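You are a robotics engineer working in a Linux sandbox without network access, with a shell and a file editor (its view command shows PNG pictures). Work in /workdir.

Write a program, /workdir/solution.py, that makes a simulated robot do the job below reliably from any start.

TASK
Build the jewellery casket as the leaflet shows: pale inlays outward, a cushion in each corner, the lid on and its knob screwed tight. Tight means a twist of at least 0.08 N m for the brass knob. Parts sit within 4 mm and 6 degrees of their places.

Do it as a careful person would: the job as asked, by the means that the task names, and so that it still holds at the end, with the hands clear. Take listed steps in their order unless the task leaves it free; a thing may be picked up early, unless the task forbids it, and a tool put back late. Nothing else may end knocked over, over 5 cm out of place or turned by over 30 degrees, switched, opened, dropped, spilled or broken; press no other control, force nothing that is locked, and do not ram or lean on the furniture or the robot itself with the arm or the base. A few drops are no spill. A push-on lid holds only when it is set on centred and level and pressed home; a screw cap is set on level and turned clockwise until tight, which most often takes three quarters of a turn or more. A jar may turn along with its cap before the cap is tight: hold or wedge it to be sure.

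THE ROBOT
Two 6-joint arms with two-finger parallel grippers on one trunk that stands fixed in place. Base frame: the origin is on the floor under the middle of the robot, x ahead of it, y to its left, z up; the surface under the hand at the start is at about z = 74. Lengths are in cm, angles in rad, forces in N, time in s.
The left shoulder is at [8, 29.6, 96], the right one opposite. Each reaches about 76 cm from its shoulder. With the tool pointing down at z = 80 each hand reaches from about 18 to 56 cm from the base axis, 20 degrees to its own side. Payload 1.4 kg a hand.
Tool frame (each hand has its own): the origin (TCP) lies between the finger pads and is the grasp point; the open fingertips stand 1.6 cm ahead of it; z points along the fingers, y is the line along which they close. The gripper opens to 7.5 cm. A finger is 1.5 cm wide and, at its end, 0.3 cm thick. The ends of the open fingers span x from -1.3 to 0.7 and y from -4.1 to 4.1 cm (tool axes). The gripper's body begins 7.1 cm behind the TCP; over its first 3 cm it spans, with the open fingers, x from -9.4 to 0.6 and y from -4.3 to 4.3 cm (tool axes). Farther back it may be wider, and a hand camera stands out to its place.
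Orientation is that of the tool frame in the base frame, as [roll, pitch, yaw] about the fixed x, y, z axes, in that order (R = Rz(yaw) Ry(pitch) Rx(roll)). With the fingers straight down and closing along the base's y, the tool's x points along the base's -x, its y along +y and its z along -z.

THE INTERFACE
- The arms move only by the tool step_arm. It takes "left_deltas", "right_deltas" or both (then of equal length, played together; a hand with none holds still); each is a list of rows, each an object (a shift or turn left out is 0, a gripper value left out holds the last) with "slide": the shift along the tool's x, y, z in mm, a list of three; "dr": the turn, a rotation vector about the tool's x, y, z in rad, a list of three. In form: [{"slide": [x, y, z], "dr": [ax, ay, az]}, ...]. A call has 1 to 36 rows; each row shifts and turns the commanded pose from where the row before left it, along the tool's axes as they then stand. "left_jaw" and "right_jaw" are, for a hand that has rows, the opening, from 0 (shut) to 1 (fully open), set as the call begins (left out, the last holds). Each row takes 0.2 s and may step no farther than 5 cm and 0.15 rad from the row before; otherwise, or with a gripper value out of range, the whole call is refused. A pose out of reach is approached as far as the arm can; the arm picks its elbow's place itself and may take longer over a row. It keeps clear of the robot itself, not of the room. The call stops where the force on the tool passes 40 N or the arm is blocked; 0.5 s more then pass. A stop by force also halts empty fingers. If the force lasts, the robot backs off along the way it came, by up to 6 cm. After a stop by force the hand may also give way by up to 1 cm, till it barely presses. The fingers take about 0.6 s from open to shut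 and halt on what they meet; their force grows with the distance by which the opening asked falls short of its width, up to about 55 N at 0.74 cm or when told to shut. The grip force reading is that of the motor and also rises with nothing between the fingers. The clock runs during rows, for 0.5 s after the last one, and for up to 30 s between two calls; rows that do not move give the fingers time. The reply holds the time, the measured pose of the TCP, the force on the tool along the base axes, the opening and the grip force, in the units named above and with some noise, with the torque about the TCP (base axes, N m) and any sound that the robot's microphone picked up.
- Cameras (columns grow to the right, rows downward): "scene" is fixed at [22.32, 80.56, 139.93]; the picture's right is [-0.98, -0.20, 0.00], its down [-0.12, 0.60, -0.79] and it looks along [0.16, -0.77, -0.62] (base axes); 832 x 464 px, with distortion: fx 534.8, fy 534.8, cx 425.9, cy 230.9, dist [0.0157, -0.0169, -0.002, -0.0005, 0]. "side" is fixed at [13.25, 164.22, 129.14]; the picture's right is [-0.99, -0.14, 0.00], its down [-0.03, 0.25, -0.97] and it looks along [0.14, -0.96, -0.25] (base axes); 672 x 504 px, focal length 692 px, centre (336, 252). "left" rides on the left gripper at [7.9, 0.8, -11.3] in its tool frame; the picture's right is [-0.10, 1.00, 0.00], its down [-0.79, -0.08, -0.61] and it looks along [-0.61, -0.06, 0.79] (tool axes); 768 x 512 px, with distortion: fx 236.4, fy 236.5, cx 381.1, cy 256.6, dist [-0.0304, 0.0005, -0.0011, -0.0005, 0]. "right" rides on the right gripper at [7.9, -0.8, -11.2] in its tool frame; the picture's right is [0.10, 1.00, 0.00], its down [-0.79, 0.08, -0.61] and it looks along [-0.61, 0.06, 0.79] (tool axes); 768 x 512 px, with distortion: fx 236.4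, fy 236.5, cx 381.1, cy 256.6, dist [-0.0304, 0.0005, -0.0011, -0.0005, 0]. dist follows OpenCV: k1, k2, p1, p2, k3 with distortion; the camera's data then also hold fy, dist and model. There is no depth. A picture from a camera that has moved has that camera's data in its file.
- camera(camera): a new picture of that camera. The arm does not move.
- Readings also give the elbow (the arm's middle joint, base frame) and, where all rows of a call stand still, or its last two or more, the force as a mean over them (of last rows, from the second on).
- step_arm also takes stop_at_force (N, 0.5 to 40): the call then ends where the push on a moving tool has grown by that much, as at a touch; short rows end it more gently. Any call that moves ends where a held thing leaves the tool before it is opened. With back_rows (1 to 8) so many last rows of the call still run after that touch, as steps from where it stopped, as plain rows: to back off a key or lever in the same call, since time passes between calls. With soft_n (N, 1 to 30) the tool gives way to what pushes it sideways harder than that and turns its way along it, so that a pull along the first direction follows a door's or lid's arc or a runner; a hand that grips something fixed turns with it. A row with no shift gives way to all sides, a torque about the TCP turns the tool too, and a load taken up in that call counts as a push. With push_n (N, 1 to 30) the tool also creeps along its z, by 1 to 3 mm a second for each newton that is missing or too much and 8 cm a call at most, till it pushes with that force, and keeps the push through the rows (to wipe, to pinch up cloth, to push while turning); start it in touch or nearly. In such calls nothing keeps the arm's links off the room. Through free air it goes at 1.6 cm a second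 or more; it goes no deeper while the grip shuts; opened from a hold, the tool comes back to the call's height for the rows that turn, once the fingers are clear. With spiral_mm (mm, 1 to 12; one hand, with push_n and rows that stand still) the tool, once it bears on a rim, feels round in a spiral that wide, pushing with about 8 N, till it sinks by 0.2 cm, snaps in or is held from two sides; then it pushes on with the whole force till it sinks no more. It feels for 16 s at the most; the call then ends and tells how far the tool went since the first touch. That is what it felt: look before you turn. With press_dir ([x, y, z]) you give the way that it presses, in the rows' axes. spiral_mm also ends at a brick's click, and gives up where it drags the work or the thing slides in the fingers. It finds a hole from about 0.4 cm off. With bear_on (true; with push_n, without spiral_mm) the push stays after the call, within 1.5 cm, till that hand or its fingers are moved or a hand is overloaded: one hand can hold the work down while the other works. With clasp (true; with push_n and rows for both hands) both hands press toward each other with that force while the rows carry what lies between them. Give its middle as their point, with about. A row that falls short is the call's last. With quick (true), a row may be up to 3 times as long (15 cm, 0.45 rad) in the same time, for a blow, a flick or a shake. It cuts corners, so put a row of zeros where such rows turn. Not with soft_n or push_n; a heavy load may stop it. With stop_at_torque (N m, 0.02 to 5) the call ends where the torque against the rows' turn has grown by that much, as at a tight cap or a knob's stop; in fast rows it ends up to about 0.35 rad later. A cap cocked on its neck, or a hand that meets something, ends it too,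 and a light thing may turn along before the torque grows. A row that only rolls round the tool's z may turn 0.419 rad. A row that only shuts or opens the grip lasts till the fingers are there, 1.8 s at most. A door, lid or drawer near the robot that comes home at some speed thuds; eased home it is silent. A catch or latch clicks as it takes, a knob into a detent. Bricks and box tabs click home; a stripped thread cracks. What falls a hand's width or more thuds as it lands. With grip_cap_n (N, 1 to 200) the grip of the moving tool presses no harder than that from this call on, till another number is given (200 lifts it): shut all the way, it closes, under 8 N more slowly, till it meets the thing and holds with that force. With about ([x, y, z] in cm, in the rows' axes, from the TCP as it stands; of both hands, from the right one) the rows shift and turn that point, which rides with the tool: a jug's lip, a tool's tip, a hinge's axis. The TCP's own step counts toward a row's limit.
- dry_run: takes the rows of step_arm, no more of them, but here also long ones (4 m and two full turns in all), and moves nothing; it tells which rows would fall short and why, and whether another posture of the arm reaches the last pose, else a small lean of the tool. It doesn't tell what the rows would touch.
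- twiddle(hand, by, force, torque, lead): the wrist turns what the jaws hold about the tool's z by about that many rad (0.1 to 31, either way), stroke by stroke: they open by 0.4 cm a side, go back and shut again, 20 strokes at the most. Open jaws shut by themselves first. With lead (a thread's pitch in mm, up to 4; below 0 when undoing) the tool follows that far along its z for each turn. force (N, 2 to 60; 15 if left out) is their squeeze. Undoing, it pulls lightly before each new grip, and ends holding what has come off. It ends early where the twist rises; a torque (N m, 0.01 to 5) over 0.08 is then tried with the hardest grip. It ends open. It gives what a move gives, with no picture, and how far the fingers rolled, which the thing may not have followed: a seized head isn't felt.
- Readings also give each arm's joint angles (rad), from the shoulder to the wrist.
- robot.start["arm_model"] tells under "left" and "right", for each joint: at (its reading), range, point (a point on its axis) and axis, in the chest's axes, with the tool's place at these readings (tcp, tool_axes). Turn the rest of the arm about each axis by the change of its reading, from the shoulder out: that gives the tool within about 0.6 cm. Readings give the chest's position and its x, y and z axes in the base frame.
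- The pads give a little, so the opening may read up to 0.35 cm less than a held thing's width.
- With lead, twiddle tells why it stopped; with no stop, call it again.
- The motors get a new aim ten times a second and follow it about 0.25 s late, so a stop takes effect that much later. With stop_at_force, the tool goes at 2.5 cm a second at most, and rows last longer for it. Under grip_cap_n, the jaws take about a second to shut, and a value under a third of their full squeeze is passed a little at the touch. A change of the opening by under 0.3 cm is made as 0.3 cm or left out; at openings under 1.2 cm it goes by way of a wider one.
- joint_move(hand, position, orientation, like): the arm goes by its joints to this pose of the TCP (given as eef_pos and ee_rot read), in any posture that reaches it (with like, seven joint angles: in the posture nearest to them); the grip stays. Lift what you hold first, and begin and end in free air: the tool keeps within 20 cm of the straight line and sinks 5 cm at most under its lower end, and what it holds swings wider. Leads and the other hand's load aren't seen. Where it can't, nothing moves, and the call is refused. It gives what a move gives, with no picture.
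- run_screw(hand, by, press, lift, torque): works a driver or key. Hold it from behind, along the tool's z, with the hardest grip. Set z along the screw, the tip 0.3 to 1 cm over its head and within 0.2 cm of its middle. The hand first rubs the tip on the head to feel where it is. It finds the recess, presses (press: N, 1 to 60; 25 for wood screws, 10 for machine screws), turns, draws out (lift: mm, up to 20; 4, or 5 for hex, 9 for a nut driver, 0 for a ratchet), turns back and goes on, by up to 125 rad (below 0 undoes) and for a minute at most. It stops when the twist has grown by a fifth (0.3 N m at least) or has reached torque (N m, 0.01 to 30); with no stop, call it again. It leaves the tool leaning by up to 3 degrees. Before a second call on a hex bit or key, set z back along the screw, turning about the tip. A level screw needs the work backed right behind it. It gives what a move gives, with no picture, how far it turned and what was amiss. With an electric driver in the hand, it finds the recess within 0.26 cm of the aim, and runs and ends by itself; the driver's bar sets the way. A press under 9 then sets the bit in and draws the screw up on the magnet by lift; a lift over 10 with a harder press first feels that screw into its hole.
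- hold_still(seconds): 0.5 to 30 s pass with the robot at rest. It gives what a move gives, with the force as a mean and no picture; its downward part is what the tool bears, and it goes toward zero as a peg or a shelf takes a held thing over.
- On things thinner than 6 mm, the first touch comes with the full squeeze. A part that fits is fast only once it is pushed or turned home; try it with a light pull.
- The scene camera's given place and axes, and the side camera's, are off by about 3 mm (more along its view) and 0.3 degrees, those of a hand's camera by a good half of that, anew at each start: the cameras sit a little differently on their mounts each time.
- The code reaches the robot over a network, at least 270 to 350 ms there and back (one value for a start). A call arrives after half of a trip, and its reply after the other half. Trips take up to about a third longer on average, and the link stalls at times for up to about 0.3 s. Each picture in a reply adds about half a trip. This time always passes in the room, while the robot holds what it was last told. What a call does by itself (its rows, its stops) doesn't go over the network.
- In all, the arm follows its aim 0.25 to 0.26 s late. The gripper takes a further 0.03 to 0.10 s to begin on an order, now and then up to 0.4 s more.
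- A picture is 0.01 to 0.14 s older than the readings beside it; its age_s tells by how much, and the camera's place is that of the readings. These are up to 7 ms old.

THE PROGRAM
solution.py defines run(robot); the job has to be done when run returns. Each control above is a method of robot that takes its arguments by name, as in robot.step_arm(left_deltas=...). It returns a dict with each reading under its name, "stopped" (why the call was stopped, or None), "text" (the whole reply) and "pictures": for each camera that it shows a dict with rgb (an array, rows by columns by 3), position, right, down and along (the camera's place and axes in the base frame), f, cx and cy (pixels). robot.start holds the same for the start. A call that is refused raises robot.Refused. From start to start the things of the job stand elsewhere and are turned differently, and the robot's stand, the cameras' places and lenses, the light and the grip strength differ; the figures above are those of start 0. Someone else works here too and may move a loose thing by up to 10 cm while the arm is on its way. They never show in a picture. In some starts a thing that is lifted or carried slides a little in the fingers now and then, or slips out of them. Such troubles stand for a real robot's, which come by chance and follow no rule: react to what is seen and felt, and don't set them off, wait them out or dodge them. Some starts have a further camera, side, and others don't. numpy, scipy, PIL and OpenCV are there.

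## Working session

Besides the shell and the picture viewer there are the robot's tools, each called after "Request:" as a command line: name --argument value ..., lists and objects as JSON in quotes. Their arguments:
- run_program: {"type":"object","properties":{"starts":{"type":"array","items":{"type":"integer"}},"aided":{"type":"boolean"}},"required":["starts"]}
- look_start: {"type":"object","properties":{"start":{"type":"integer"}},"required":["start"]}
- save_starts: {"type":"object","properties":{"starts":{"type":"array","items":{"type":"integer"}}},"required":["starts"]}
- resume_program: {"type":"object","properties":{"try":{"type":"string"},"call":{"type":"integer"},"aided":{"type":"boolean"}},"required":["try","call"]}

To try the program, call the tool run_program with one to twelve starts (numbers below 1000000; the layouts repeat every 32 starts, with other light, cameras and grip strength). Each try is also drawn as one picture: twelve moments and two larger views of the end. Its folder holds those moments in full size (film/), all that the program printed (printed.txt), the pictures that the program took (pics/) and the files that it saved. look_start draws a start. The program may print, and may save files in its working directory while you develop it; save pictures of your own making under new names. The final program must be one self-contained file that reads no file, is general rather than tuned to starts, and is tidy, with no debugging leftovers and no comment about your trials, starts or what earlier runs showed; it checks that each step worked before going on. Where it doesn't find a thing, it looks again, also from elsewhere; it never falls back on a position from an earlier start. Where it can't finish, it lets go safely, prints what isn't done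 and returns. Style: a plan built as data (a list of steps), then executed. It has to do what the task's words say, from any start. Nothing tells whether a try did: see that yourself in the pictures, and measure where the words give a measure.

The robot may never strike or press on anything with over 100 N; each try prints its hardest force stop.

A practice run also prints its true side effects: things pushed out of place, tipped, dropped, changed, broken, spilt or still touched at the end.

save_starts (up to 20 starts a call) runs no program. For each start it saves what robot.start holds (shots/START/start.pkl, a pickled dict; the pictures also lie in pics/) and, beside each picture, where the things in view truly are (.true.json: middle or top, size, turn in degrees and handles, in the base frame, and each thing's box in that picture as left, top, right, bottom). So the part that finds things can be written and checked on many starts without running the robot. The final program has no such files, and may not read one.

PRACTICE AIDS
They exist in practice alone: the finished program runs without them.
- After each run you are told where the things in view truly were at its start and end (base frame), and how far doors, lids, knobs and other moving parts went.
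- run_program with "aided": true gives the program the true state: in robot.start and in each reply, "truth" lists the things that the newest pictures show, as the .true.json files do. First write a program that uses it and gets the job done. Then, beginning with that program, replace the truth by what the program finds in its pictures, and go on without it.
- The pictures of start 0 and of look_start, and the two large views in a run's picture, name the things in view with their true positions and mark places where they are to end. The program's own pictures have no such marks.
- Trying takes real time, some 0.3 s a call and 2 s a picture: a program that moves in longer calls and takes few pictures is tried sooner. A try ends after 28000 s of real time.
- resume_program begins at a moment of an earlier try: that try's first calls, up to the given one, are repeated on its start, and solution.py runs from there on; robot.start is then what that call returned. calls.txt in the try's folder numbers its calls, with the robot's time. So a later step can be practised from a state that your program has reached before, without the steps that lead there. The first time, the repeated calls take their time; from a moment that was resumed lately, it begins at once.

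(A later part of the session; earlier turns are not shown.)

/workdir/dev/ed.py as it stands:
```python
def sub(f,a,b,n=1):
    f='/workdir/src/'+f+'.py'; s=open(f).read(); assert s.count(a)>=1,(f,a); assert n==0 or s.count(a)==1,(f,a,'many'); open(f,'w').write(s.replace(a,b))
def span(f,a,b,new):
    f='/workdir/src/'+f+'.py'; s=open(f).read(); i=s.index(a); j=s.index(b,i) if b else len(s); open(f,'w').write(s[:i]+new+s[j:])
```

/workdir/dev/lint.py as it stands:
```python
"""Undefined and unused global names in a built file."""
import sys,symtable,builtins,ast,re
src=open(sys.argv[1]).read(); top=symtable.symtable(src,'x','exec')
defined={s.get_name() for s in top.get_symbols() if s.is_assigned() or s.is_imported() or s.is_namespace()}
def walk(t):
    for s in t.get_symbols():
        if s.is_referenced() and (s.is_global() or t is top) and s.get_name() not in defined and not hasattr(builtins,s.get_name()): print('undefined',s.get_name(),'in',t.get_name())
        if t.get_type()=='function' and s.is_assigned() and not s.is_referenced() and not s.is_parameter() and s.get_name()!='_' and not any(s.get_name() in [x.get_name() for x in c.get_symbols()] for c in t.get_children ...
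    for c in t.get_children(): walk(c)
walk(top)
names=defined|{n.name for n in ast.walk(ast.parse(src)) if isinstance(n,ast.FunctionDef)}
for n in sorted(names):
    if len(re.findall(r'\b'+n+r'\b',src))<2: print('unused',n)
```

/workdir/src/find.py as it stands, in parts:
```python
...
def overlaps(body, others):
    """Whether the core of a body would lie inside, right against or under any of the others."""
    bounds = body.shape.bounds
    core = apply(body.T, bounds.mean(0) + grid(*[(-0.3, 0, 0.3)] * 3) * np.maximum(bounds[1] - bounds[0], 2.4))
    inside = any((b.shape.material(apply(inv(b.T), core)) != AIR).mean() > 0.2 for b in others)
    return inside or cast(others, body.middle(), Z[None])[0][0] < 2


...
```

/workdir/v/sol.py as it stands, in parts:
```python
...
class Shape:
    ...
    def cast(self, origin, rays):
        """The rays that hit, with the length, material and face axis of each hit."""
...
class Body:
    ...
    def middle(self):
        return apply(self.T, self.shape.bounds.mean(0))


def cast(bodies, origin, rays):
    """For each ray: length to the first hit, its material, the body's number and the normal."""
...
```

```bash
cd /workdir; sed -n 260,510p src/work.py
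```

```text
    fit_held(hand, IN_HAND)
    hand.go(shifted(off_walls, (DIVIDER_TALL + 0.7) * Z) @ inv(hand.grip), step=0.4, free=False)
    fit_held(hand, IN_HAND)
    hand.nudge(shifted(seat, DIVIDER_TALL * Z), hand.grip, 0.05)
    hand.swing(RIM_Z - 0.2 - apply(hand.tool, hand_corners(hand.gap))[:, 2].min(), hand.grip)
    note('dropping', twist(seat, hand.tool @ hand.grip) * MM)  # dev


def best_reach(hand, place, pad):
    """The easiest pose of the tool that brings a point of its own to a place over or in the casket."""
    def awkwardness(T):
        effort = strain(hand, T) + strain(hand, hand.raised(T)) + 12 * (1 + T[2, 2]) + apart(hand.tool, T)[1]
        return effort + 10 * max(0, 0.3 - world.room(T, 0, 0, walls)[0]) if effort < np.inf else effort

    world = hand.world
    walls = world.cloud(place, [b for b in world.bodies if b.name == 'cushion'], 10)
    return min(pinches([place], range(-180, 180, 20), (0, 10, 20), pad), key=awkwardness)


def bed_down(hand, cushion, seat):
    """Looks by its button whether a cushion lies flat in its corner; if it is caught, a finger pokes it down."""
    world, top = hand.world, apply(seat, CUSHION_TALL * Z)
    for turn in 0, 0, 0.8, -0.8, None:
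        hand.travel(hand.raised(best_reach(hand, top + 4 * Z, (4, 0, 1.6))), jaw=6)
        cushion.T = seat
        seen, off = onto_button(cushion, hand.look(), world.bodies, 2), (cushion.T - seat)[:3, 3]
        note('bedded', turn, seen, off * 10, body=cushion)  # dev
        if seen and np.linalg.norm(off) < 0.55:
            return
        if turn is not None:
            raised_side = rz(turn) @ unit(-off if seen else (world.S - seat)[:3, 3] * (1, 1, 0))
            poke = best_reach(hand, top + 1.1 * raised_side - 0.6 * Z, (0, 0, 1.6))
            hand.travel(hand.raised(poke), jaw=0, grip_cap_n=8)
            hand.look()
            hand.go(poke, step=0.4, free=False)
            note('poked', twist(poke, hand.tool) * MM, hand.force)  # dev
            hand.rise()
    print('A cushion is not seen to lie flat in its corner.')


def start_thread(hand, seat):
    """Lets the held knob down over its stud and gives it a first turn."""
    level = KINDS['knob'].gates[0][0]
    hand.travel(shifted(seat, (level + 1.6) * Z) @ inv(hand.grip))
    fit_held(hand, IN_HAND)
    for x, y in (0, 0), (0.2, 0), (-0.2, 0), (0, 0.2), (0, -0.2), (0, 0):
        target = hover(hand, seat, level, np.eye(4))
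        hand.nudge(shifted(target, (x, y, level)), hand.grip, 0.05)
        hand.swing(-height(hand, target) - 0.5, hand.grip)
        hand.look(learn=False)
        note('landed', twist(target, hand.held.T) * MM, body=hand.held)  # dev
        if hand.held.T[2, 3] < target[2, 3] + level - 0.07:
            turns = [target @ frame(0.2 * Z, rz(-angle * DEG)) @ inv(hand.grip) for angle in range(5, 46, 5)]
            return hand.follow([T for T in turns if strain(hand, T) < np.inf] or turns[:1], free=False)
    raise Trouble('the knob does not go onto its stud')


def knob_height(hand, knob):
    """Looks how high the knob stands on its stud."""
    world, view = hand.world, hand.look()
    lid, = world.fitted('lid')
    lid.T = frame((*lid.T[:2, 3], lid.seat[2, 3]), rz(heading(lid.T)))
    fit_in_place(lid, [view], world.bodies, [0.2, 0.2, 0.01, 0.002, 0.002, 0.04])
    knob.T = lid.T @ frame((LID_TOP + 0.25) * Z)
    knob.merit = fit_in_place(knob, [view], world.bodies, [0.03, 0.03, 0.4, 0.01, 0.01, 0.01])
    note('knob', (knob.T[2, 3] - lid.T[2, 3] - LID_TOP) * 10, knob.merit, 'lid', merit(lid, [view], world.bodies), twist(lid.seat, lid.T) * MM, body=knob)  # dev
    return knob.T[2, 3] - lid.T[2, 3] - LID_TOP


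def best_stroke(hands, knob):
    """The hand that turns the knob most easily, its pinch, and the angles at which a stroke begins and ends."""
    world, options = hands[0].world, []
    axis, cloud = frame(knob.T[:3, 3]), world.cloud(knob.T[:3, 3], [knob])
    for hand, pinch in product(hands, pinches([2.05 * Z], [0], range(0, 46, 5), (0, 0, 1.1))):
        ring = [axis @ frame(R=rz(angle * DEG)) @ pinch for angle in range(-180, 181, 15)]
        costs = [strain(hand, shifted(T, Z)) for T in ring]
        costs = [cost if cost < 20 and min(world.room(T, 2.4, 3.6, cloud)) > 0.3 else np.inf for cost, T in zip(costs, ring)]
        options += [(max(costs[k:k + n + 1]) + 12 * (1 + pinch[2, 2]) + 24 / n, hand, pinch, 15 * (k + n) - 180, 15 * k - 180)
                    for n in range(2, 9) for k in range(25 - n)]
    cost, *stroke = min(options, key=lambda option: option[0])
    if np.isinf(cost):
        raise Trouble('no hand can turn the knob')
    return stroke


def screw(hand, knob, pinch, first, last):
    """Turns the knob clockwise, stroke by stroke, till it is down and has twice stood up to the twist."""
    lid, = hand.world.fitted('lid')

    def poses(start, end, step=4):
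        axis = frame((*(lid.T[:2, 3] + lid.seat[:2, 3]) / 2, lid.seat[2, 3] + LID_TOP))
        return [axis @ frame(R=rz(angle * DEG)) @ pinch for angle in np.linspace(start, end, 2 + abs(end - start) // step)[1:]]

    note('screw', hand.side, np.arccos(-pinch[2, 2]) / DEG, first, last)  # dev
    hand.travel(shifted(poses(first, first)[0], 2.2 * Z), jaw=3.6)
    knob_height(hand, knob)
    hand.go(poses(first, first)[0], step=0.6)
    start, twists, held, down = first, [], 0, 0
    for k in range(13 * 360 // (first - last)):
        if k % 5 == 4:
            hand.rebase()
        gap = knob_height(hand, knob)
        down += (first - last) * (gap < 0.05 and knob.merit > 0.1)
        if gap < 0.16 and held > 1 or down > 900:
            return
        hand.set_jaw(0, TWIST_GRIP)
        if not KINDS['knob'].fits(hand.gap):
            raise Trouble('the fingers did not close on the knob')
        hand.follow(poses(start, last), free=False)
        twists.append(hand.reply[hand.side + '_torque'][2])
        held = held + 1 if len(twists) > 2 and twists[-1] > np.median(twists[:-1]) + TIGHT else 0
        note('stroke', len(twists), twists[-1], held, hand.gap, hand.squeeze, (hand.command - hand.q)[5] * 1e3, hand.force)  # dev
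        hand.relax()
        hand.set_jaw(3.6)
        start = last + 30 if held else first
        hand.follow(poses(last, start, 7))
    raise Trouble('the knob does not get tight')


def check_lid(hand, lid):
    """Looks whether the lid still sits well; if not, it finds how it lies and counts it as loose."""
    world, views, seat = hand.world, [hand.look(), hand.overview()], lid.seat
    starts = [shifted(seat, z * Z) @ frame(R=rz(yaw * DEG)) for z, turns in ((0, range(-6, 7, 3)), (0.5, range(-30, 10, 3)))
              for yaw in turns]
    worth = fit_in_place(lid, views, world.bodies, [0.3, 0.3, 0.1, 0.01, 0.01, 0.05])
    if worth < 0.15:
        best_fit(lid, views, world.bodies, starts, grid(*[np.arange(-2, 2.1, 0.2)] * 2, (0,)), [0.2, 0.2, 0.2, 0.03, 0.03, 0.03])
    off = twist(seat, lid.T)
    note('lid', worth, merit(lid, views, world.bodies), off * MM, body=lid)  # dev
    if np.hypot(*off[:2]) > 0.22 or abs(off[5]) > 3.5 * DEG or off[2] > 0.2:
        lid.seat = None


def settle(hand, body, target):
    """Looks where a part that was let go at a target has come to rest, and makes sure that it is there."""
    world, views = hand.world, [hand.look(), hand.overview()]
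    body.T = target
    worth, near = fit_in_place(body, views, world.bodies, [0.15, 0.15, 0.02, 0.005, 0.005, 0.05]), body.T
    score, count = agreement(body, views, world.bodies)
    shifts = grid(*[np.arange(-0.3, 0.31, 0.15)] * 2, np.arange(0.3, KINDS[body.name].gates[0][0] + 0.4, 0.15))
    best_fit(body, views, world.bodies, [target], shifts, [0.15, 0.15, 0.15, 0.03, 0.03, 0.05])
    gain = agreement(body, views, world.bodies)[0][0] - score[0]
    note('left', body.name, worth, count, twist(target, near) * MM, 'gain', gain, twist(target, body.T) * MM)  # dev
    if body.name in STREWN and worth < 0 and count > 30:
        world.bodies.remove(body)
        raise Trouble(f'the {body.name} has not stayed where it was put')
    if gain > 8 + 90 * max(worth, 0) and body.T[2, 3] > target[2, 3] + 0.25 and body.name != 'cushion':
        raise Trouble(f'the {body.name} has not gone all the way down')
    body.T = near
    if body.name == 'post':
        turn_by_grooves(body, views, world.bodies, body.T[:3, :3] @ body.grooves)
        note('grooves', body.grooves, apart(body.T, near)[1] / DEG)  # dev
        if apart(body.T, near)[1] > 1:
            raise Replan('the post has its grooves elsewhere than it seemed')
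    note('leftpose', body=body)  # dev


def place(move):
    """Puts the held part at its target, lets go, and checks that it stays there."""
    hand, body, target = move.hand, move.body, move.target
    kind, left = KINDS[body.name], 0
    if not move.final:
        lower(hand, target)
    elif body.name == 'cushion':
        lower_cushion(hand, target)
    elif body.name == 'knob':
        start_thread(hand, target)
    else:
        left = insert(hand, target)
    if left > SEATED:
        # The board leans in the mouth of its grooves: pushed upright between loose fingers, it slides down.
        across, sine = target[:3, 0], abs(body.T[:3, 2] @ target[:3, 0])
        way = across * ((target[:3, 3] - apply(hand.tool, PAD[:3, 3])) @ across)
        hand.let_go(kind.width + 0.45 + 1.7 * sine)
        hand.go(shifted(hand.tool, way + 0.3 * unit(way)), step=0.15)
        hand.set_jaw(kind.opening)
    else:
        hand.let_go(kind.opening - 0.7 * move.final)
    if move.final and body.name == 'cushion':
        body.T = body.seat = target
    hand.rise(hand.world.ceiling() + 0.5)
    if move.final and body.name == 'cushion':
        bed_down(hand, body, target)
    elif move.final and body.name == 'knob':
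        if knob_height(hand, body) > 0.75 or body.merit < 0.05:
            raise Trouble('the knob has not stayed on its stud')
    else:
        settle(hand, body, target)
    if move.final:
        body.seat = target


def haul(hand, T, shift):
    """Takes the mat by its holed strip at T and slides it, pulling as hard as that turns out to take."""
    world = hand.world
    hand.rebase()
    hand.travel(hand.raised(T), jaw=4.4)
    for goal in hand.raised(T, STRIP_Z + 0.6), T:
        hand.look()
        hand.go(goal, step=0.8)
    hand.set_jaw(0)
    start = hand.tool
    try:
        for _ in range(45):
            done = (hand.tool - start)[:3, 3] * (1, 1, 0)
            step = (shift - done) * min(1, 1.5 / np.linalg.norm(shift - done))
            if (shift - done) @ unit(shift) < 0.4 or not 2.3 < hand.gap < 3.5 or np.linalg.norm(hand.load) > 30:
                break
            hand.follow(between(shifted(start, done), shifted(start, done + step), 0.3), free=False)
            hand.load = hand.load + 1.3 * (done + step - (hand.tool - start)[:3, 3]) * (1, 1, 0)
            note('hauled', twist(start, hand.tool) * MM, hand.load, hand.force, hand.gap)  # dev
    finally:
        world.move_bench(shifted(world.S, (hand.tool - start)[:3, 3] * (1, 1, 0)))
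        hand.load = np.zeros(3)
        hand.relax()
        hand.set_jaw(4.4)
        hand.rise()


def track_bench(hand, pivot):
    """Looks with the fixed camera how the mat has turned about the point that it was slid by."""
    world, view = hand.world, hand.overview(aligned=False)
    guess, sigma = world.S, [0.5, 0.5, 0.001, 0.0001, 0.0001, 0.03]
    starts = [frame(pivot, rz(angle * DEG)) @ frame(-pivot) @ guess for angle in np.arange(-15, 15.1, 1.5)]
    best_fit(world.bench, [view], [world.table, world.bench], starts, grid(*[np.arange(-1.2, 1.3, 0.3)] * 2, (0,)), sigma)
    for _ in range(2):
        world.move_bench(frame(world.bench.T[:3, 3] * (1, 1, 0), rz(heading(world.bench.T))))
        share, count = align(world.bench, [view], world.bodies, [world.bench], sigma, (3, 2))
    world.move_bench(frame(world.bench.T[:3, 3] * (1, 1, 0), rz(heading(world.bench.T))))
    note('tracked', share, count, twist(guess, world.S) * MM, 'S', world.S[:2, 3], heading(world.S) / DEG)  # dev
    if share < 0.4:
        raise Trouble('the mat is not seen where it should be')


def put_down(hand):
    """Stands the held part on bare felt, wherever the hand does so most easily."""
    body, world = hand.held, hand.world
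    check_grip(hand)

    def awkwardness(T):
        tool = T @ inv(hand.grip)
        room, above = world.room(tool, hand.gap, KINDS[body.name].opening, world.cloud(T[:3, 3], [body]))
        return strain(hand, tool) + strain(hand, shifted(tool, 2 * Z)) + 30 * (room < 0.15 or above < 0.1)

    spots = free_spots(world, body, [frame(R=rz(yaw * DEG)) for yaw in range(0, 360, 45)])
    if not spots:
        raise Trouble(f'there is no room to set the {body.name} down')
    place(Move(hand, body, 0, min(spots, key=awkwardness), False))
```

```bash
cd /workdir; cat src/hand.py; cat dev/sv2.py
```

```text
from room import *

# ---------------------------------------------------------------- a hand that sees where it is

CAMERA_PLACE = np.array([7.9, 0.78, -11.22])


class Trouble(Exception):
    """A step went wrong in a way that calls for a new look and another attempt."""
    weight = 1


class Missing(Trouble):
    """A part is not found, or not where a hand can take it."""
    weight = 2


class Replan(Trouble):
    """Nothing went wrong, but the step has to be planned anew."""
    weight = 0.25


class Unreachable(Replan):
    """A move was not begun, since the arm could not make it."""


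class Hand(Arm):
    """An arm with its camera and what it holds (held, at grip in the tool frame)."""

    def __init__(self, robot, side, world):
        super().__init__(robot, side)
        self.world, self.held, self.grip = world, None, None
        self.sense, picture = 1 if side == 'left' else -1, robot.start['pictures'][side]
        told = View(picture).told
        self.told_mount = frame(CAMERA_PLACE * (1, self.sense, 1), self.chain.forward(self.q)[:3, :3].T @ told[:3, :3])
        self.mount, self.open_pictures = self.told_mount, []
        self.misreadings, self.bite, self.stickiness = [], BITE.copy(), 0.004
        world.hands.append(self)
        self.catch_up(told)
        self.fit_mount(picture)

    def fit_mount(self, picture):
        """Finds how the camera truly sits from the open fingers, which stay sharp in the mean of the first pictures."""
        if self.gap > 7.4 and len(self.open_pictures) < 5:
            self.open_pictures.append(picture['rgb'])
            view = View({**picture, 'rgb': np.mean(self.open_pictures, 0)})
            view.T, root = self.told_mount, np.diag(np.repeat([1 / 0.15, 1 / 0.003], 3))
            share, _ = align_edges(view, [view], finger_edges, root, (7, 5, 3, 2), self.told_mount)
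            if share > 0.5:
                self.mount = view.T
            note('mount', self.side, share, twist(self.told_mount, view.T) * MM)  # dev

    def reaches(self, q, margin=0.04):
        limits = self.chain.limits
        return q[2] > 0.2 + 2 * margin and (q > limits[:, 0] + margin).all() and (q < limits[:, 1] - margin).all()

    def lowest(self, T):
        """Height of the lowest point of the hand and what it holds."""
        P = hand_corners(self.gap)
        if self.held:
            P = np.vstack([P, apply(self.grip, grid(*self.held.shape.bounds.T))])
        return apply(T, P)[:, 2].min()

    def raised(self, T, height=None):
        """T lifted till all is above that height or the ceiling, and leant as far as it takes to stay within reach."""
        height = self.world.ceiling() if height is None else height
        for _ in range(40):
            T = shifted(T, max(0, height - self.lowest(T)) * Z)
            q = self.joints_for(T)
            if q[2] > 0.33 and q[3] < self.chain.limits[3, 1] - 0.06:
                break
            T = twisted(T, np.r_[0, 0, 0, -0.02 * rz(q[0])[:, 1]])
        return T

    def commands(self, poses):
        """Joint commands that take the tool through true poses, leading every joint by its friction.

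        Also gives the joints at the end, and the way that each turned last.
        """
        q, slack, way, commands = self.q, self.slack, np.zeros(6), []
        last = ([self.tool] + poses)[-2]
        if (np.array(apart(last, poses[-1])) > (0.5, 0.03)).any():
            poses = poses[:-1] + [twisted(last, twist(last, poses[-1]) * f) for f in (0.7, 0.92, 1)]
        for T in poses:
            new = self.joints_for(T, np.clip(slack + (self.joints_for(T, slack) - q) / BACKLASH, -1, 1))
            if not self.reaches(new, 0.01):
                raise Unreachable(f'the {self.side} arm cannot reach that far')
            slack, way = np.clip(slack + (new - q) / BACKLASH, -1, 1), np.clip(way + (new - q) / 0.002, -1, 1)
            q = new
            commands.append(q + self.lead(q, way))
        slight = len(poses) < 12 and apart(self.tool, poses[-1])[0] < 3 and body_distance(poses[-1]) > 5
        if not slight and not self.permits(commands):
            raise Unreachable(f'the {self.side} arm would not be let there')
        return commands, q, way

    def follow(self, poses, free=True, **options):
        """Takes the tool through true poses; where it is free it must arrive, and is left at ease."""
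        commands, q, way = self.commands(poses)
        self.play(commands + free * [commands[-1], q + self.lead(q, 0.5 * way)], **options)
        note('follow', self.side, len(poses), 'q err', ((self.q - q) * 1e3).round(), q=q, got=self.q, way=way, F=self.force)  # dev
        if free and (np.array(apart(self.chain.forward(self.q), self.chain.forward(q))) > (1.8, 0.06)).any():
            self.astray = True
            raise Trouble(f'the {self.side} arm did not arrive')

    def play(self, commands, **options):
        stopped = self.send(commands, **options)
        if stopped:
            raise Trouble(f'the {self.side} arm was stopped: {stopped}')

    def go(self, goal, step=1.5, **options):
        """Moves the tool along a straight line."""
        self.follow(between(self.tool, goal, step), **options)

    def route(self, goal, height=None):
        """Poses up, across above everything on the table, and down to the goal."""
        here = self.tool
        A, B = self.raised(here, height), self.raised(goal, height)
        a, b = self.joints_for(A), self.joints_for(B)
        n = int(max(apart(A, B)[0] / 3, np.abs(b - a).max() / 0.11)) + 2
        across = [self.raised(self.calibration.tool(a + (b - a) * f, self.slack), height)
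                  for f in np.interp(np.arange(1, n), (0, 1, n - 1, n), (0, 0.4 / n, 1 - 0.4 / n, 1))]
        for k, T in enumerate(across):
            while body_distance(across[k]) < min(2.5, max(body_distance(A), body_distance(B))):
                across[k] = self.raised(shifted(across[k], 0.3 * X), height)
        up = between(here, A, 1.2) if A[2, 3] > here[2, 3] else []
        down = between(B, goal, 1.2) if B[2, 3] > goal[2, 3] + 0.1 else []
        return [self.raised(T, 0) for T in up + across + [B] + down]

    def travel(self, goal, height=None, **options):
        self.follow(self.route(goal, height), **options)

    def rise(self, height=None):
        """Lifts the hand straight up, clear of everything."""
        poses = [self.raised(T, 0) for T in between(self.tool, self.raised(self.tool, height), 0.8)]
        self.follow(poses, free=False)
        if self.astray:
            self.rebase()

    def catch_up(self, told):
        """Takes in a slip of the joints since the last reading, which the camera's told place shows."""
        T = told @ inv(self.told_mount)
        self.misreadings.append(T[:3, 3] - self.chain.forward(self.q)[:3, 3])
        usual = np.median(self.misreadings, 0)
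        if len(self.misreadings) > 3 and np.linalg.norm(self.misreadings[-1] - usual) > 0.09:
            note('slipped', self.side, 10 * (self.misreadings[-1] - usual))  # dev
            self.turn_to(self.chain.inverse(shifted(T, -usual)))

    def look(self, learn=True):
        """Takes a picture and finds from the bench in it where the tool truly is."""
        world, picture = self.world, self.robot.camera(camera=self.side)['pictures'][self.side]
        view = View(picture)
        self.catch_up(view.told)
        self.fit_mount(picture)
        guess = self.tool
        view.T = guess @ self.mount
        view.mask_out([apply(guess, P) for P in gripper_solids(self.gap)], 9)
        if self.held:
            self.held.T = guess @ self.grip
        firm = [b for b in world.bodies if b.firm]
        sights = len(self.calibration.sights)
        for rough in (False, True) if sights > 1 else (True,):
            view.T = guess @ self.mount
            if rough:
                aim_roughly(view, world.bodies)
            sigma = [1, 1, 1, 0.1, 0.1, 0.1] if rough or sights < 4 else [0.4, 0.4, 0.4, 0.02, 0.02, 0.02]
            share, count = align(view, [view], world.bodies, firm, sigma, (24, 12, 6, 3, 2) if rough else (10, 5, 3, 2))
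            view.sure = share > 0.5 and count > 60
            if view.sure:
                break
        if not view.sure:
            view.T = guess @ self.mount
        view.tool = view.T @ inv(self.mount)
        if self.held:
            self.held.T = view.tool @ self.grip
        if view.sure and learn:
            self.calibration.learn(self.q, self.slack, view.tool)
        note('look', self.side, round(share, 2), count, twist(guess, view.tool) * MM, view=view)  # dev
        return view

    def solids(self):
        """The corners of the convex pieces of the whole arm."""
        points, ball = self.chain.joints(self.q)[0], 4.2 * unit(grid(*[(-1, 0, 1)] * 3))
        links = [np.vstack([a + ball, b + ball]) for a, b in zip(points[1:4], points[2:5])]
        return links + [apply(self.tool, P) for P in gripper_solids(self.gap) + [grid(*bounds.T) for bounds in HOUSING[1:]]]

    def overview(self, aligned=True):
        """A picture from the fixed camera, with both arms masked."""
        world = self.world
        view = View(self.robot.camera(camera='scene')['pictures']['scene'])
        view.T = view.told if world.scene is None else world.scene
        view.mask_out([P for hand in world.hands for P in hand.solids()], 3)
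        if not aligned:
            note('scene', view=view)  # dev
            return view
        firm = [b for b in world.bodies if b.firm]
        for reaches in ((4, 2), (10, 6, 3, 2))[world.scene is None:]:
            share, _ = align(view, [view], world.bodies, firm, [1, 1, 1, 0.01, 0.01, 0.01], reaches)
            if share > 0.6:
                break
        world.scene = view.T
        note('scene', round(share, 2), view=view)  # dev
        return view

    def nudge(self, goal, rider=np.eye(4), within=0.03, length=0., landing=True):
        """Brings a frame that rides with the tool over the goal, by jolts of the joints that rub least.

        For a landing it aims so that the shoulder's swing will set the frame down on the goal.
        """
        weight = np.array([100, 100, 0, 10, 10, max(40, 100 * length)])
        log = []  # dev
        for k in range(16):
            J, miss = self.chain.jacobian(self.q, rider[:3, 3]), twist(self.tool @ rider, goal)
            if landing and miss[2] > -0.25:
                self.swing(0.65 + miss[2], rider)
                log.append('^')  # dev
                continue
            slope = landing * J[:2, 1] / J[2, 1]
            miss[:2], J[:2] = miss[:2] - slope * miss[2], J[:2] - slope[:, None] * J[2]
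            off = np.hypot(*miss[:2]) + 0.7 * max(length, 0.4) * abs(miss[5])
            log.append(round(off * 10, 1))  # dev
            if off < within * (1 + k / 12):
                break
            if off > 2.5:
                raise Trouble(f'the {self.side} hand does not come where it is sent')
            A = np.vstack([J[:, LIGHT] * weight[:, None], np.diag([1500, 100, 100, 100])])
            turn = np.linalg.lstsq(A, np.r_[miss * weight, np.zeros(4)], rcond=None)[0]
            way = np.sign(turn) * (np.abs(turn) * np.linalg.norm(A[:6], axis=0) > 40 * within)
            turn = np.abs(turn) + (1 - way * self.slack[LIGHT]) * PLAY[LIGHT]
            before, ease, jolt = self.q, self.command.copy(), np.zeros(6)
            ease[LIGHT] = (self.q + self.lead(self.q, 0))[LIGHT]
            jolt[LIGHT] = way * (self.bite + np.minimum(turn / JOLT_SHARE, turn + 0.016))
            self.play([ease + jolt, ease + jolt * np.minimum(1, np.bincount(LIGHT, 0.7 * turn) / (np.abs(jolt) + 1e-9))])
            short = (turn - way * (self.q - before)[LIGHT]) * np.abs(way) * (turn < 0.012)
            self.bite = (self.bite + np.clip(0.5 * short, -0.002, 0.002)).clip(BITE - 0.008, BITE + 0.012)
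            NOTES.append((STATE['calls'], ('jolt',), dict(side=self.side, q=before, way=way, turn=turn, jolt=jolt, got=self.q - before)))  # dev
        note('nudged', *log, 'hover', -10 * miss[2])  # dev

    def swing(self, rise, rider):
        """Swings the shoulder alone, so far as takes the rider up by that much; after a rise it is left at ease."""
        turn, before = rise / self.chain.jacobian(self.q, rider[:3, 3])[2, 1], self.q[1]
        commands = np.tile(self.command, (8, 1))
        commands[:, 1] = before + self.lead(self.q, np.sign(turn))[1] + np.minimum(np.arange(8) / 4, 1) * turn
        commands[:, 1] -= self.stickiness * (rise > 0)
        commands[-1, 1] = before + turn + self.lead(self.q, 0)[1]
        self.play(commands[:8 if rise > 0 else 6])
        if rise > 0:
            self.stickiness = np.clip(self.stickiness + 0.4 * (self.q[1] - before - turn), -0.004, 0.02)

    def relax(self):
        """Takes all push off the joints."""
        self.play([self.q + self.lead(self.q, 0)])

    def set_jaw(self, opening, force=200):
        """Opens or shuts the fingers and waits till they are there."""
        stopped = self.send([self.command] * (7 if force < 200 else 4), jaw=opening, grip_cap_n=force)
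        if stopped or self.gap > opening + 0.15 and self.squeeze < 0.6 * min(force, 40) or self.gap < opening - 0.3:
            self.play([self.command] * 6, jaw=opening)
        note('jaw', opening, force, '->', self.gap, self.squeeze)  # dev

    def hold(self, body, grip):
        self.held, self.grip, self.load = body, grip, 0.006 * body.shape.volume * Z
        body.firm = False

    def let_go(self, opening):
        """Opens the fingers, with the arm at ease."""
        self.held.T = self.tool @ self.grip
        self.held, self.load = None, np.zeros(3)
        self.relax()
        self.set_jaw(opening)
from sv import *
import kit
for a in sys.argv[1:]:
    d,call=a.split(':'); W,V=survey(d if '_' in d else '031_start'+d,int(call)); name=os.environ.get('NAME','post')
    B=[b for b in W.bodies if b.name!=name or b.seat is not None]; n=STREWN[name]-len(W.fitted(name)); NOTES.clear(); t=time.time()
    F=find_loose(W.S,V,B,name,KINDS[name].shape,n); print(a,len(V),'views',n,'wanted',len(F),'found %.0fs'%(time.time()-t))
    for c,x,k in NOTES:
        if x[0]=='candidate' and (x[6]<.99 or x[3]<.3): print('   %.2f %.2f'%x[2:4],x[5].round(1),'%.2f'%x[6],x[7],x[8],'TAKEN'*any(np.linalg.norm(apply(inv(W.S),b.middle())-x[5])<.01 for b in F))
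```

```bash
cd /workdir; cat src/plan.py src/room.py
```

```text
from dataclasses import dataclass, replace
from scipy.optimize import linear_sum_assignment
from hand import *

# ---------------------------------------------------------------- the kinds of parts


@dataclass
class Kind:
    """How one kind of part is held and where it goes."""
    shape: Shape
    seats: list       # its places in the bench frame
    turns: int        # in how many ways, turned about z, it sits alike
    pinches: list     # tool poses in its own frame
    width: float      # between the fingers
    opening: float    # of the fingers as they come and go
    gates: list       # height above the seat at which it enters, the parts that take it there, and where
    force: float = 200
    thin: bool = False

    def fits(self, gap):
        """Whether fingers that stand so far apart can be holding it."""
        return max(0.8 * self.width - 0.25, 0.15) < gap < self.width + 0.6


def pinches(places, yaws, pitches, pad=(0, 0, 1.0)):
    """Tool poses that bring a point of the pads to those places, leant about the closing line."""
    return [frame(place, downward(yaw * DEG, pitch * DEG)) @ frame(-np.array(pad))
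            for place in places for yaw in yaws for pitch in pitches]


def both_ways(*angles):
    return [sense * angle for sense in (-1, 1) for angle in angles]


def board(shape, seats, turns, offsets, depth, host, *more_gates):
    """A panel or divider: pinched by its faces near the top and let down into grooves at both ends."""
    thick, long, tall = shape.bounds[1]
    return Kind(shape, [frame((x, y, FLOOR_Z), rz(yaw * DEG)) for x, y, yaw in seats], turns,
                pinches([(0, y, tall - depth) for y in offsets], (-90, 90), range(-30, 41, 10)), 2 * thick,
                2 * thick + 1.6, [(PANEL_TALL, host, [(0, -long), (0, long)]), *more_gates], thin=True)


PAD = frame(1.0 * Z)
SQUARE, ROUND = range(0, 360, 90), range(0, 360, 30)
KINDS = {
    'post': Kind(POST, [frame((a * HOLE_X, b * HOLE_Y, FLOOR_Z - TENON_TALL), rz(k * np.pi / 2))
                        for k, (a, b) in enumerate(CORNERS)], 1,
                 pinches([(POST_TALL - 2.2) * Z], SQUARE, range(-30, 41, 5))
                 + pinches([(POST_TALL - 1.6) * Z], SQUARE, both_ways(45, 50, *range(55, 136, 10)), (0, 0, 1.45))
                 + pinches([(POST_TALL - 1.3) * Z], SQUARE, (-30, -15), (0.7, 0, 1.3))
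                 + pinches([3.6 * Z], SQUARE, both_ways(90), (0, 0, 2.0))
                 + pinches([2.5 * Z], SQUARE, both_ways(*range(100, 131, 5)), (0, 0, 1.45)),
                 2 * POST_HALF, 3.3, [(TENON_TALL, None, [])]),
    'long panel': board(LONG_PANEL, [(HOLE_X, 0, 180), (-HOLE_X, 0, 0)], 1, (-4, 0, 4), 1.3, 'post'),
    'short panel': board(SHORT_PANEL, [(0, -HOLE_Y, 90), (0, HOLE_Y, -90)], 1, (-2, 0, 2), 1.3, 'post'),
    'long divider': board(LONG_DIVIDER, [(0, 0, 0)], 2, (-4.4, 0, 4.4), 0.9, 'short panel'),
    'cross divider': board(CROSS_DIVIDER, [(0, -SLOT_Y, 90), (0, SLOT_Y, 90)], 2, (-2.6, -1.5, 1.5, 2.6), 0.8,
                           'long panel', (DIVIDER_TALL, 'long divider', [(0, 0)])),
    'cushion': Kind(CUSHION, [frame((a * 2.7, b * 5.22, FLOOR_Z)) for a, b in CORNERS], 4,
                    pinches([(CUSHION_TALL - 0.6) * Z], SQUARE, range(-30, 41, 10), (0, 0, 1.35))
                    + pinches([(CUSHION_TALL - 0.6) * Z], SQUARE, (-35, -20), (1.1, 0, 1.35)),
                    4.3, 6.2, [(2.9, None, [])], force=8),
    'lid': Kind(LID, [frame((RIM_Z - LID_PLUG) * Z)], 2,
                [H for pitch in range(0, 41, 5) for H in
                 pinches([(LID_TOP + 0.1 + 0.004 * pitch) * Z], ROUND, [pitch], (min(0.025 * pitch, 0.5), 0, 1.6))],
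                0.44, 2.0, [(LID_PLUG, 'post', [(a * HOLE_X, b * HOLE_Y) for a, b in CORNERS])]),
    'knob': Kind(KNOB, [frame((RIM_Z - LID_PLUG + LID_TOP) * Z)], 12,
                 pinches([1.85 * Z], ROUND, range(0, 41, 10), (0, 0, 1.1)),
                 2.4, 3.8, [(STUD_TOP - LID_TOP, 'lid', [(0, 0)])], force=20),
}
KINDS['lid with knob'] = replace(KINDS['lid'], pinches=[frame(LID_TOP * Z) @ H for H in KINDS['knob'].pinches],
                                 width=2.4, opening=3.8, force=25)

# ---------------------------------------------------------------- choosing hand, pinch and place

# Where the casket's base is best worked on, and the point of the bench frame that the mat's weight bears on.
WORK_PLACE, MAT_MIDDLE = (46, 4), (-3, 1, 0)


@dataclass
class Move:
    """A hand takes a body by a pinch to a target: a seat if final, else a spot to take it anew from."""
    hand: Hand
    body: Body
    grasp: int
    target: np.ndarray
    final: bool

    @property
    def pinch(self):
        return KINDS[self.body.name].pinches[self.grasp]


def strain(hand, T):
    """How near to its limits the arm is with the tool at T; infinite beyond them."""
    q = hand.joints_for(T, np.zeros(6), 2)
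    spare = np.minimum(q - hand.chain.limits[:, 0], hand.chain.limits[:, 1] - q)
    spare[2] = q[2] - 0.33
    distance = body_distance(hand.chain.forward(q)) if spare.min() > 0.07 else 0
    return ((0.12 / spare) ** 2).sum() + max(0, 2.5 - distance) ** 2 if distance > 0.6 else np.inf


def leant(hand, T, pivot, angle):
    """A board at T, leant toward the arm about the line along it through a point of its own."""
    away = np.sign(T[:2, 0] @ (T[:2, 3] - hand.chain.base[:2]))
    return T @ frame(pivot, ry(-away * angle)) @ frame(-pivot)


def stance(hand, kind, T, pinch, heights, pivot):
    """The least lean at which the hand has the part so high above T, and the strain at it."""
    for lean in np.arange(0, 29 if kind.thin else 1, 2) * DEG:
        tool = leant(hand, T, pivot, lean) @ pinch
        if hand.chain.inverse(tool)[2] > -0.4:
            total = strain(hand, shifted(tool, max(heights) * Z))
            if total < (2.2 if kind.thin else 12):
                return lean, total + strain(hand, shifted(tool, min(heights) * Z))
    return 0, np.inf


def skewed(T, pinch, angle):
    """The pose into which closing fingers turn a part at T if they come turned by that angle about the vertical."""
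    pad = (T @ pinch @ PAD)[:3, 3]
    return frame(pad, rz(angle)) @ frame(-pad) @ T


def ratings(hands, body, T, final=False, skew=0):
    """For each hand and pinch, how awkward it is to hold the body at T."""
    world, kind = hands[0].world, KINDS[body.name]
    others, own, wide = world.cloud(T[:3, 3], [body]), apply(T, body.shape.P), kind.opening + 2 * abs(skew)
    heights = (kind.gates[0][0] * (body.name == 'cushion'), kind.gates[0][0] + 0.8) if final else (0, 1.5)
    costs = np.full((len(hands), len(kind.pinches)), np.inf)
    for j, pinch in enumerate(kind.pinches):
        if (T @ pinch)[2, 2] > -0.45:
            continue
        pose = skewed(T, pinch, skew)
        tool = shifted(pose @ pinch, (heights[0] + 0.7 * (heights[0] > 0)) * Z)
        for i, hand in enumerate(hands):
            lean, cost = stance(hand, kind, pose, pinch, heights, np.zeros(3) if final else pinch[:3, 3])
            if final and body.name == 'knob':
                cost += strain(hand, T @ frame(R=rz(-45 * DEG)) @ pinch)
            costs[i, j] = cost + lean / DEG * (0.8 if final else 0.3)
        if np.isfinite(costs[:, j]).any():
            room, above = world.room(tool, kind.width, wide - 0.7 * final, others)
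            room = min(room, world.room(tool, wide, wide, own)[0] + 0.2 * (body.name != 'cushion'))
            aside = np.hypot(*(pinch @ PAD)[:2, 3]) * (0.15 * kind.thin + 1.5 * (body.name in STREWN))
            looking_away = ramp(tool[:2, 0] @ (world.S[:2, 3] - tool[:2, 3]), 0, 20)
            costs[:, j] += (6 * (1 + tool[2, 2]) + aside + 1.5 * looking_away + (0.5 / room) ** 2
                            if room > 0.15 and above > 0.1 else np.inf)
    return costs


def picking_costs(hands, body):
    """The ratings for taking a part as it lies; a strewn one is taken askew if it cannot well be taken squarely."""
    best = None
    for skew in np.array((0, -12, 12, -24, 24, -36, 36) if body.name in STREWN else (0,)) * DEG:
        costs = ratings(hands, body, body.T, skew=skew) + 8 * abs(skew)
        for hand, j in body.barred:
            costs[hands.index(hand), j] = np.inf
        if best is None or costs.min() < best.min():
            best, body.skew = costs, skew
        if best.min() < 9:
            break
    return best


def free_spots(world, body, rests, count=3):
    """Poses on bare felt, apart from each other, where a part can be set down in one of the given ways."""
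    cell, cloud = 0.5, apply(inv(world.S), world.cloud(world.S[:3, 3], [body], 60))
    xs, ys = np.arange(MAT_X[0], MAT_X[1], cell), np.arange(-MAT_Y, MAT_Y, cell)
    free = np.pad(np.ones((len(xs) - 2, len(ys) - 2), np.uint8), 1)
    for x, y, z in cloud[cloud[:, 2] > MAT_Z + 0.3]:
        cv2.circle(free, (round((y - ys[0]) / cell), round((x - xs[0]) / cell)), round(0.25 * (z - MAT_Z) / cell), 0, -1)
    for b in (b for b in world.bodies if b is not body and b.name in ('lid', 'bench')):
        half = (7.2, 9.6) if b.name == 'bench' else b.shape.bounds[1, :2]
        corners = apply(inv(world.S) @ b.T, np.c_[np.array(CORNERS) * half, np.zeros(4)])
        cv2.fillConvexPoly(free, np.round((corners[:, 1::-1] - (ys[0], xs[0])) / cell).astype(np.int32), 0)
    clear = np.pad(cell * cv2.distanceTransform(free, cv2.DIST_L2, 5), 40)
    P, poses = apply(world.S, grid(xs, ys, (MAT_Z,))).reshape(len(xs), len(ys), 3), []
    for rest in rests:
        cells = np.unique(np.round(apply(rest, body.shape.P)[:, :2] / cell).astype(int) + 40, axis=0)
        room = np.min([clear[i:i + len(xs), j:j + len(ys)] for i, j in cells], 0)
        worth = np.where(room > 1.1, np.minimum(room, 3.5), -99) - 0.06 * np.hypot(P[..., 0] - 38, P[..., 1])
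        for _ in range(count):
            if worth.max() > -50:
                spot = P[np.unravel_index(worth.argmax(), worth.shape)]
                poses.append(frame(spot, world.S[:3, :3]) @ rest)
                worth[np.linalg.norm(P - spot, axis=2) < 9] = -99
    return poses


def standing_spots(world, body):
    turn = 360 // min(KINDS[body.name].turns, 4)
    return free_spots(world, body, [frame(R=rz(yaw * DEG)) for yaw in range(0, turn, 45)])


def lying_spots(world, post):
    """Poses of a fallen post on bare felt with the same face up."""
    roll = max(SQUARE, key=lambda angle: (post.T[:3, :3] @ rz(-angle * DEG))[2] @ -X)
    return free_spots(world, post, [frame(POST_HALF * Z, rz(yaw * DEG) @ ry(np.pi / 2) @ rz(roll * DEG)) @ frame(-3.5 * Z)
                                    for yaw in range(0, 360, 30)])


def detour(hands, body, picking, placing):
    """The first leg of the best way to a seat by way of one or two new holds, or None."""
    world, goals = hands[0].world, [(costs, 0) for costs in placing]
    for spots in (standing_spots, lying_spots)[:1 + (body.name == 'post' and not upright(body.T))]:
        poses = spots(world, body)
        stops = [ratings(hands, body, T) for T in poses]
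        goals += [(costs, min((costs + goal).min() + rest for goal, rest in goals) + 3) for costs in stops]
        totals = np.array([picking + costs + rest for costs, rest in goals[len(goals) - len(poses):]])
        if np.isfinite(totals).any():
            k, i, j = np.unravel_index(totals.argmin(), totals.shape)
            return Move(hands[i], body, j, poses[k], False)
    return None


def free_seats(world, name):
    """The seats of that kind that are still empty, the farthest first."""
    seats = [world.S @ seat for seat in KINDS[name].seats]
    return sorted((T for T in seats if all(apart(T, b.seat)[0] > 1 for b in world.fitted(name))), key=lambda T: -T[0, 3])


def choose(hands, bodies):
    """The next move for one of these parts of a kind, or None if none can be brought nearer its seat."""
    if not bodies:
        return None
    world, name = hands[0].world, bodies[0].name
    turns = [frame(R=rz(2 * np.pi * k / KINDS[name].turns)) for k in range(KINDS[name].turns)]
    seats = [[T @ turn for turn in turns] for T in free_seats(world, name)]
    picking = np.array([picking_costs(hands, body) for body in bodies])
    placing = np.array([[ratings(hands, bodies[0], T, True) for T in turned_ways] for turned_ways in seats])
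    totals = placing[:, None] + picking[None, :, None]
    leaning = [name == 'cushion' and not flat_level(world.S, b.middle()) for b in bodies]
    best = np.where(leaning, np.inf, totals.min((2, 3, 4)))
    stuck = np.isinf(picking).all((1, 2))
    pairs = zip(*linear_sum_assignment(np.minimum(best, 25) + 25 * stuck))
    for s, b in sorted(pairs, key=lambda pair: best[pair] < 25 or upright(bodies[pair[1]].T)):
        note('choose', name, s, b, best)  # dev
        if best[s, b] < 25:
            k, i, j = np.unravel_index(totals[s, b].argmin(), totals[s, b].shape)
            return Move(hands[i], bodies[b], j, seats[s][k], True)
        move = None if stuck[b] else detour(hands, bodies[b], picking[b], placing[s])
        if move:
            return move
    return None


def shelve(hands, body):
    """A move that stands the part on bare felt, or None."""
    return detour(hands, body, picking_costs(hands, body), [0])


def working_shift(world):
    """How far the mat has still to be slid for all on it to be in easy reach."""
    x, y, _ = world.S[:3, 3]
    nearer = x - WORK_PLACE[0]
    if nearer < -4.5:
        return 2.8 * X
    return np.array([-nearer, np.clip(WORK_PLACE[1] - y, 0.4 * nearer, 1.2 * nearer), 0]) * (nearer > 2.5)


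def in_the_way(world, shift):
    """The loose parts that the mat would shove or drag off the table as it slides by that much."""
    def swept(body):
        x, y, _ = apply(inv(world.S) @ body.T, body.shape.P).T
        return shift[0] < 0 and (x.min() < MAT_X[0] + 6 or y.max() > MAT_Y - 1) or shift[0] > 0 and x.max() > MAT_X[1]

    return [b for b in world.parts() if not world.rides(b) and swept(b)]


def best_haul(hands, shift):
    """The hand, and its pose on the holed strip, that slides the mat by that much most easily and most squarely."""
    world, options = hands[0].world, []
    cloud = world.cloud(apply(world.S, STRIP_X * X), [world.bench], 30)
    for pinch in pinches([(STRIP_X, y, STRIP_Z - 0.35) for y in np.arange(-7.5, 9.1, 1.5)], (-90, 90), (-20, -10, 0, 10, 20)):
        T = world.S @ pinch
        room, above = world.room(T, 2.8, 4.4, cloud)
        askew = np.cross(T[:3, 3] - apply(world.S, MAT_MIDDLE), unit(shift))[2]
        if room > 0.25 and above > 0.1:
            options += [(sum(strain(hand, shifted(T, d)) for d in (0 * Z, 3 * Z, shift, shift + 3 * Z)) / 2
                         + (askew / 4) ** 2 + (0.6 / room) ** 2 + 12 * (1 + T[2, 2]), hand, T) for hand in hands]
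    cost, hand, T = min(options, key=lambda option: option[0], default=(np.inf, None, None))
    note('haul', cost, hand and hand.side, hand and apply(inv(world.S), T[:3, 3]), hand and T[:3, 0], shift)  # dev
    if np.isinf(cost):
        raise Trouble('no hand can get hold of the mat')
    return hand, T
from find import *
from arm import *

# ---------------------------------------------------------------- room for the hand

# The gripper's plate, its body, the camera and the camera's bracket, in the tool frame.
HOUSING = np.array([box((-9.4, 0.8), 5, (-10.1, -5.7))[:2], box((-8.4, 0.8), 4, (-20, -10))[:2],
                    box((5.7, 10.1), 3, (-13.5, -9.1))[:2], box((0, 8), 2, (-13, -10.5))[:2]])
# The points of the hand that the controller keeps away from the robot's own body.
GUARDED = np.array([(9.4, 0, -11.3), (7.9, 0, -15), (-8.6, 0, -11), *grid((-9.4, 0), (-5.2, 5.2), (-4.3,)),
                    *grid((0,), (-3.5, 3.5), (1.5,))])


def hand_corners(gap):
    """The outermost points of the hand, in the tool frame."""
    fingers = [grid(s[1:3], side * (gap / 2 + s[3:]), s[:1]) for s in FINGER for side in (-1, 1)]
    return np.vstack(fingers + [grid(*bounds.T) for bounds in HOUSING])


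def outside(excess):
    """Signed distance from a box, given how far points lie beyond it along each axis."""
    return np.linalg.norm(np.maximum(excess, 0), axis=-1) + np.minimum(excess.max(-1), 0)


def hand_distance(P, shut, wide):
    """How far points in the tool frame are from the hand while its gap goes from shut to wide."""
    x, y, z = P[:, 0], np.abs(P[:, 1]), P[:, 2]
    least, most, inner, outer = (np.interp(-z, -FINGER[:, 0], column) for column in FINGER.T[1:])
    excess = np.stack([np.maximum(0.7 * (least - x), x - most), np.maximum(z - FINGER[0, 0], FINGER[-1, 0] - z),
                       np.maximum(shut / 2 + inner - y, y - wide / 2 - outer)], 1)
    housing = np.maximum(HOUSING[:, :1] - P, P - HOUSING[:, 1:])
    return np.minimum(outside(excess), 0.6 * outside(housing).min(0))


def body_distance(T):
    """About how far a hand at T is from being held back by the platform or an arm's foot."""
    x, y, z = apply(T, GUARDED).T
    return min(outside(np.c_[x - 17.1, np.abs(y) - 46, z - 86.2]).min(),
               outside(np.c_[np.hypot(x - 6, np.abs(y) - 30) - 6.7, z - 103]).min())


class World:
    """What is known of the bench and of the things on it."""

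    def __init__(self, S):
        self.S, self.bodies = S, [*kit_as_laid_out(S), Body('platform', PLATFORM, np.eye(4))]
        self.table, self.bench = self.bodies[:2]
        self.hands, self.scene = [], None

    def parts(self):
        return [b for b in self.bodies if b.name not in ('table', 'bench', 'platform', 'leaflet')]

    def rides(self, body):
        """Whether a part stands safely on the mat."""
        x, y, _ = apply(inv(self.S), body.middle())
        return apply(body.T, body.shape.P)[:, 2].min() > MAT_Z - 0.5 and MAT_X[0] + 0.9 < x < MAT_X[1] and abs(y) < MAT_Y - 0.3

    def move_bench(self, S):
        """Takes note that the mat has come to lie at S, with all that rides on it."""
        for body in filter(self.rides, self.parts()):
            body.T, body.barred = S @ inv(self.S) @ body.T, []
            body.seat = None if body.seat is None else S @ inv(self.S) @ body.seat
        self.S = self.bench.T = S

    def loose(self, name):
        return [b for b in self.bodies if b.name == name and b.seat is None]

    def fitted(self, name):
        return [b for b in self.bodies if b.name == name and b.seat is not None]

    def ceiling(self):
        """A height at which a hand passes over all the parts that stand about."""
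        parts = [b for b in self.parts() if all(b is not hand.held for hand in self.hands)]
        return 1.6 + max([RIM_Z] + [b.T[2, 3] + b.shape.bounds[1, 2] + 0.8 * (b.shape is LID) + 1.8 * (b.name == 'lid with knob')
                                    for b in parts if b.T[2, 2] > 0.5])

    def cloud(self, about, without=(), within=25):
        """Points on whatever stands near a place."""
        P = np.vstack([apply(b.T, b.shape.P) for b in self.bodies if b not in without])
        return P[(np.linalg.norm(P[:, :2] - about[:2], axis=1) < within) & (P[:, 2] > TABLE_Z + 0.5)]

    def room(self, T, shut, wide, cloud):
        """The least distance of the hand from things as it comes straight down to T, and from the ground."""
        corners = apply(T, hand_corners(wide))
        lo, hi = corners.min(0) - 1.2, corners.max(0) + 1.2
        cloud = cloud[(cloud > lo).all(1) & (cloud[:, :2] < hi[:2]).all(1)]
        P = np.vstack([apply(inv(T), cloud[cloud[:, 2] - lift > lo[2]] - lift * Z) for lift in (0, 1.2, 2.4, 3.6, 5)])
        return hand_distance(P, shut, wide).min(initial=1.2), (corners[:, 2] - ground(self.S, corners)).min()
```

```bash
cd /workdir/dev; python - <<'E'
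from ed import *
sub('find',"""    return inside or cast(others, body.middle(), Z[None])[0][0] < 2
""","""    sky = body.middle() + 100 * Z
    return inside or (cast(others, sky, core[core[:, 2] > body.middle()[2] - 0.01] - sky)[0] < 1).mean() > 0.2
""")
E
timeout 550 python sv2.py 2025:69 2022:21 2023:21 2043:21 2>&1 | tail -50; ls ../runs/031_start2022/ | head -30
```

```text
2025:69 9 views 4 wanted 3 found 27s
   0.46 0.10 [ 17.3 -12.6  76. ] 0.12 True True 
   0.32 0.04 [14.4 14.3 75.9] 0.63 True False 
   0.30 -0.28 [-25.4 -19.1  74.8] -0.00 True False 
   0.27 -0.29 [-23.9 -14.1  74.8] -0.04 True False 
   0.21 -0.08 [-20.7 -34.3  74.7] -0.06 True True 
   0.21 -0.23 [  5.6 -37.3  77.1] 1.00 True False 
   0.19 -0.10 [17.3 -8.4 77.1] 1.00 True True 
   0.16 -0.29 [-24.9 -23.2  76.3] 0.49 True False 
   0.16 0.06 [18.3  0.2 77.1] 1.00 True True 
   0.15 0.06 [-22.4  -7.1  75. ] 0.06 True True 
   0.15 0.23 [ 10.6 -19.7  75.9] -0.04 True True 
2022:21 5 views 4 wanted 4 found 7s
   0.52 0.38 [14.6 -8.9 75.2] 0.07 True False TAKEN
2023:21 5 views 4 wanted 4 found 7s
   0.34 0.33 [-10.8  -7.4  75.9] -0.00 True False TAKEN
2043:21 5 views 4 wanted 4 found 6s
   0.43 0.41 [  2.6 -38.7  74.9] -0.02 True False TAKEN
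calls.txt
ck0031.pkl
ck0072.pkl
ck0103.pkl
ck0111.pkl
ck0116.pkl
ck0146.pkl
ck0191.pkl
ck0232.pkl
ck0273.pkl
ck0493.pkl
ck0536.pkl
ck0622.pkl
ck0785.pkl
ck0823.pkl
ck0871.pkl
ck0909.pkl
ck0925.pkl
ck0964.pkl
ck1052.pkl
ck1085.pkl
ck1120.pkl
ck1150.pkl
ck1182.pkl
ck1212.pkl
ck1242.pkl
ck1272.pkl
film
film.png
log.pkl
```

```bash
cd /workdir; cat resume.json 2>/dev/null; cat src/devtools.py; python build.py /tmp/built.py && python dev/lint.py /tmp/built.py | grep -v "unused local" | head
```

```text
{"file": "/workdir/runs/024_start26/ck0921.pkl"}
"""Development only: logging. Lines that end in '# dev' are stripped by build.py."""
import numpy as np, pickle, time, zlib
np.set_printoptions(precision=2,suppress=True,linewidth=200)
MM=np.array([10,10,10,57.3,57.3,57.3])
NOTES=[]; STATE=dict(calls=0,shots=0,quiet=False)
def note(*a,**k):
    if 'view' in k:
        v=k.pop('view'); k['T']=v.T.copy(); k['mask']=zlib.compress(np.packbits(v.mask).tobytes()); k['shot']=STATE['shots']; v.call=STATE['calls']
    if 'body' in k:
        b=k.pop('body'); k['name']=b.name; k['pose']=b.T.copy(); k['of_shot']=STATE['shots']
    NOTES.append((STATE['calls'],a,k))
    if not STATE['quiet']:
        with open('notes.txt','a') as f: print(f"[{STATE['calls']}]",*[round(float(x),3) if isinstance(x,(float,np.floating)) else x for x in a],file=f)
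class Spy:
    def __init__(s,robot): s._r=robot; s.start=robot.start; s.Refused=robot.Refused; s.log=[]
    def __getattr__(s,n):
        if n.startswith('__'): raise AttributeError(n)
        f=getattr(s._r,n)
        def g(**k):
            STATE['calls']+=1; STATE['shots']+=n=='camera'; r=f(**k); s.log.append((n,k,{a:b for a,b in r.items() if a!='pictures'}))
            t=[l for l in r['text'].split('\n') if not l.startswith(('stops so far','time_s','left_','right_','chest','left joints','right joints'))]
            if n not in('camera','dry_run') and t or 'short' in r['text']: note('TEXT',t)
            return r
        return g
    def save(s): pickle.dump(dict(log=s.log,start=s.start,notes=NOTES),open('log.pkl','wb'))
class _P(pickle.Pickler):
    def persistent_id(s,o):
        if isinstance(o,Spy): return 'robot'
        if type(o).__name__=='Shape':
            import kit; return [n for n,v in vars(kit).items() if v is o][0]
        if type(o).__name__=='View': return 'view'
def checkpoint(job,label=''):
    note('CHECKPOINT',label)
    with open(f"ck{STATE['calls']:04d}.pkl",'wb') as f: _P(f).dump(job.__dict__)
def restore(job,robot):
    import kit,json
    if robot.start['time_s']<1: return False
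    path=json.load(open('/workdir/resume.json'))['file']
    class U(pickle.Unpickler):
        def persistent_load(s,n): return robot if n=='robot' else None if n=='view' else getattr(kit,n)
    job.__dict__.update(U(open(path,'rb')).load()); STATE['calls']=int(path[-8:-4])
    return True
2384 lines
unused run
```

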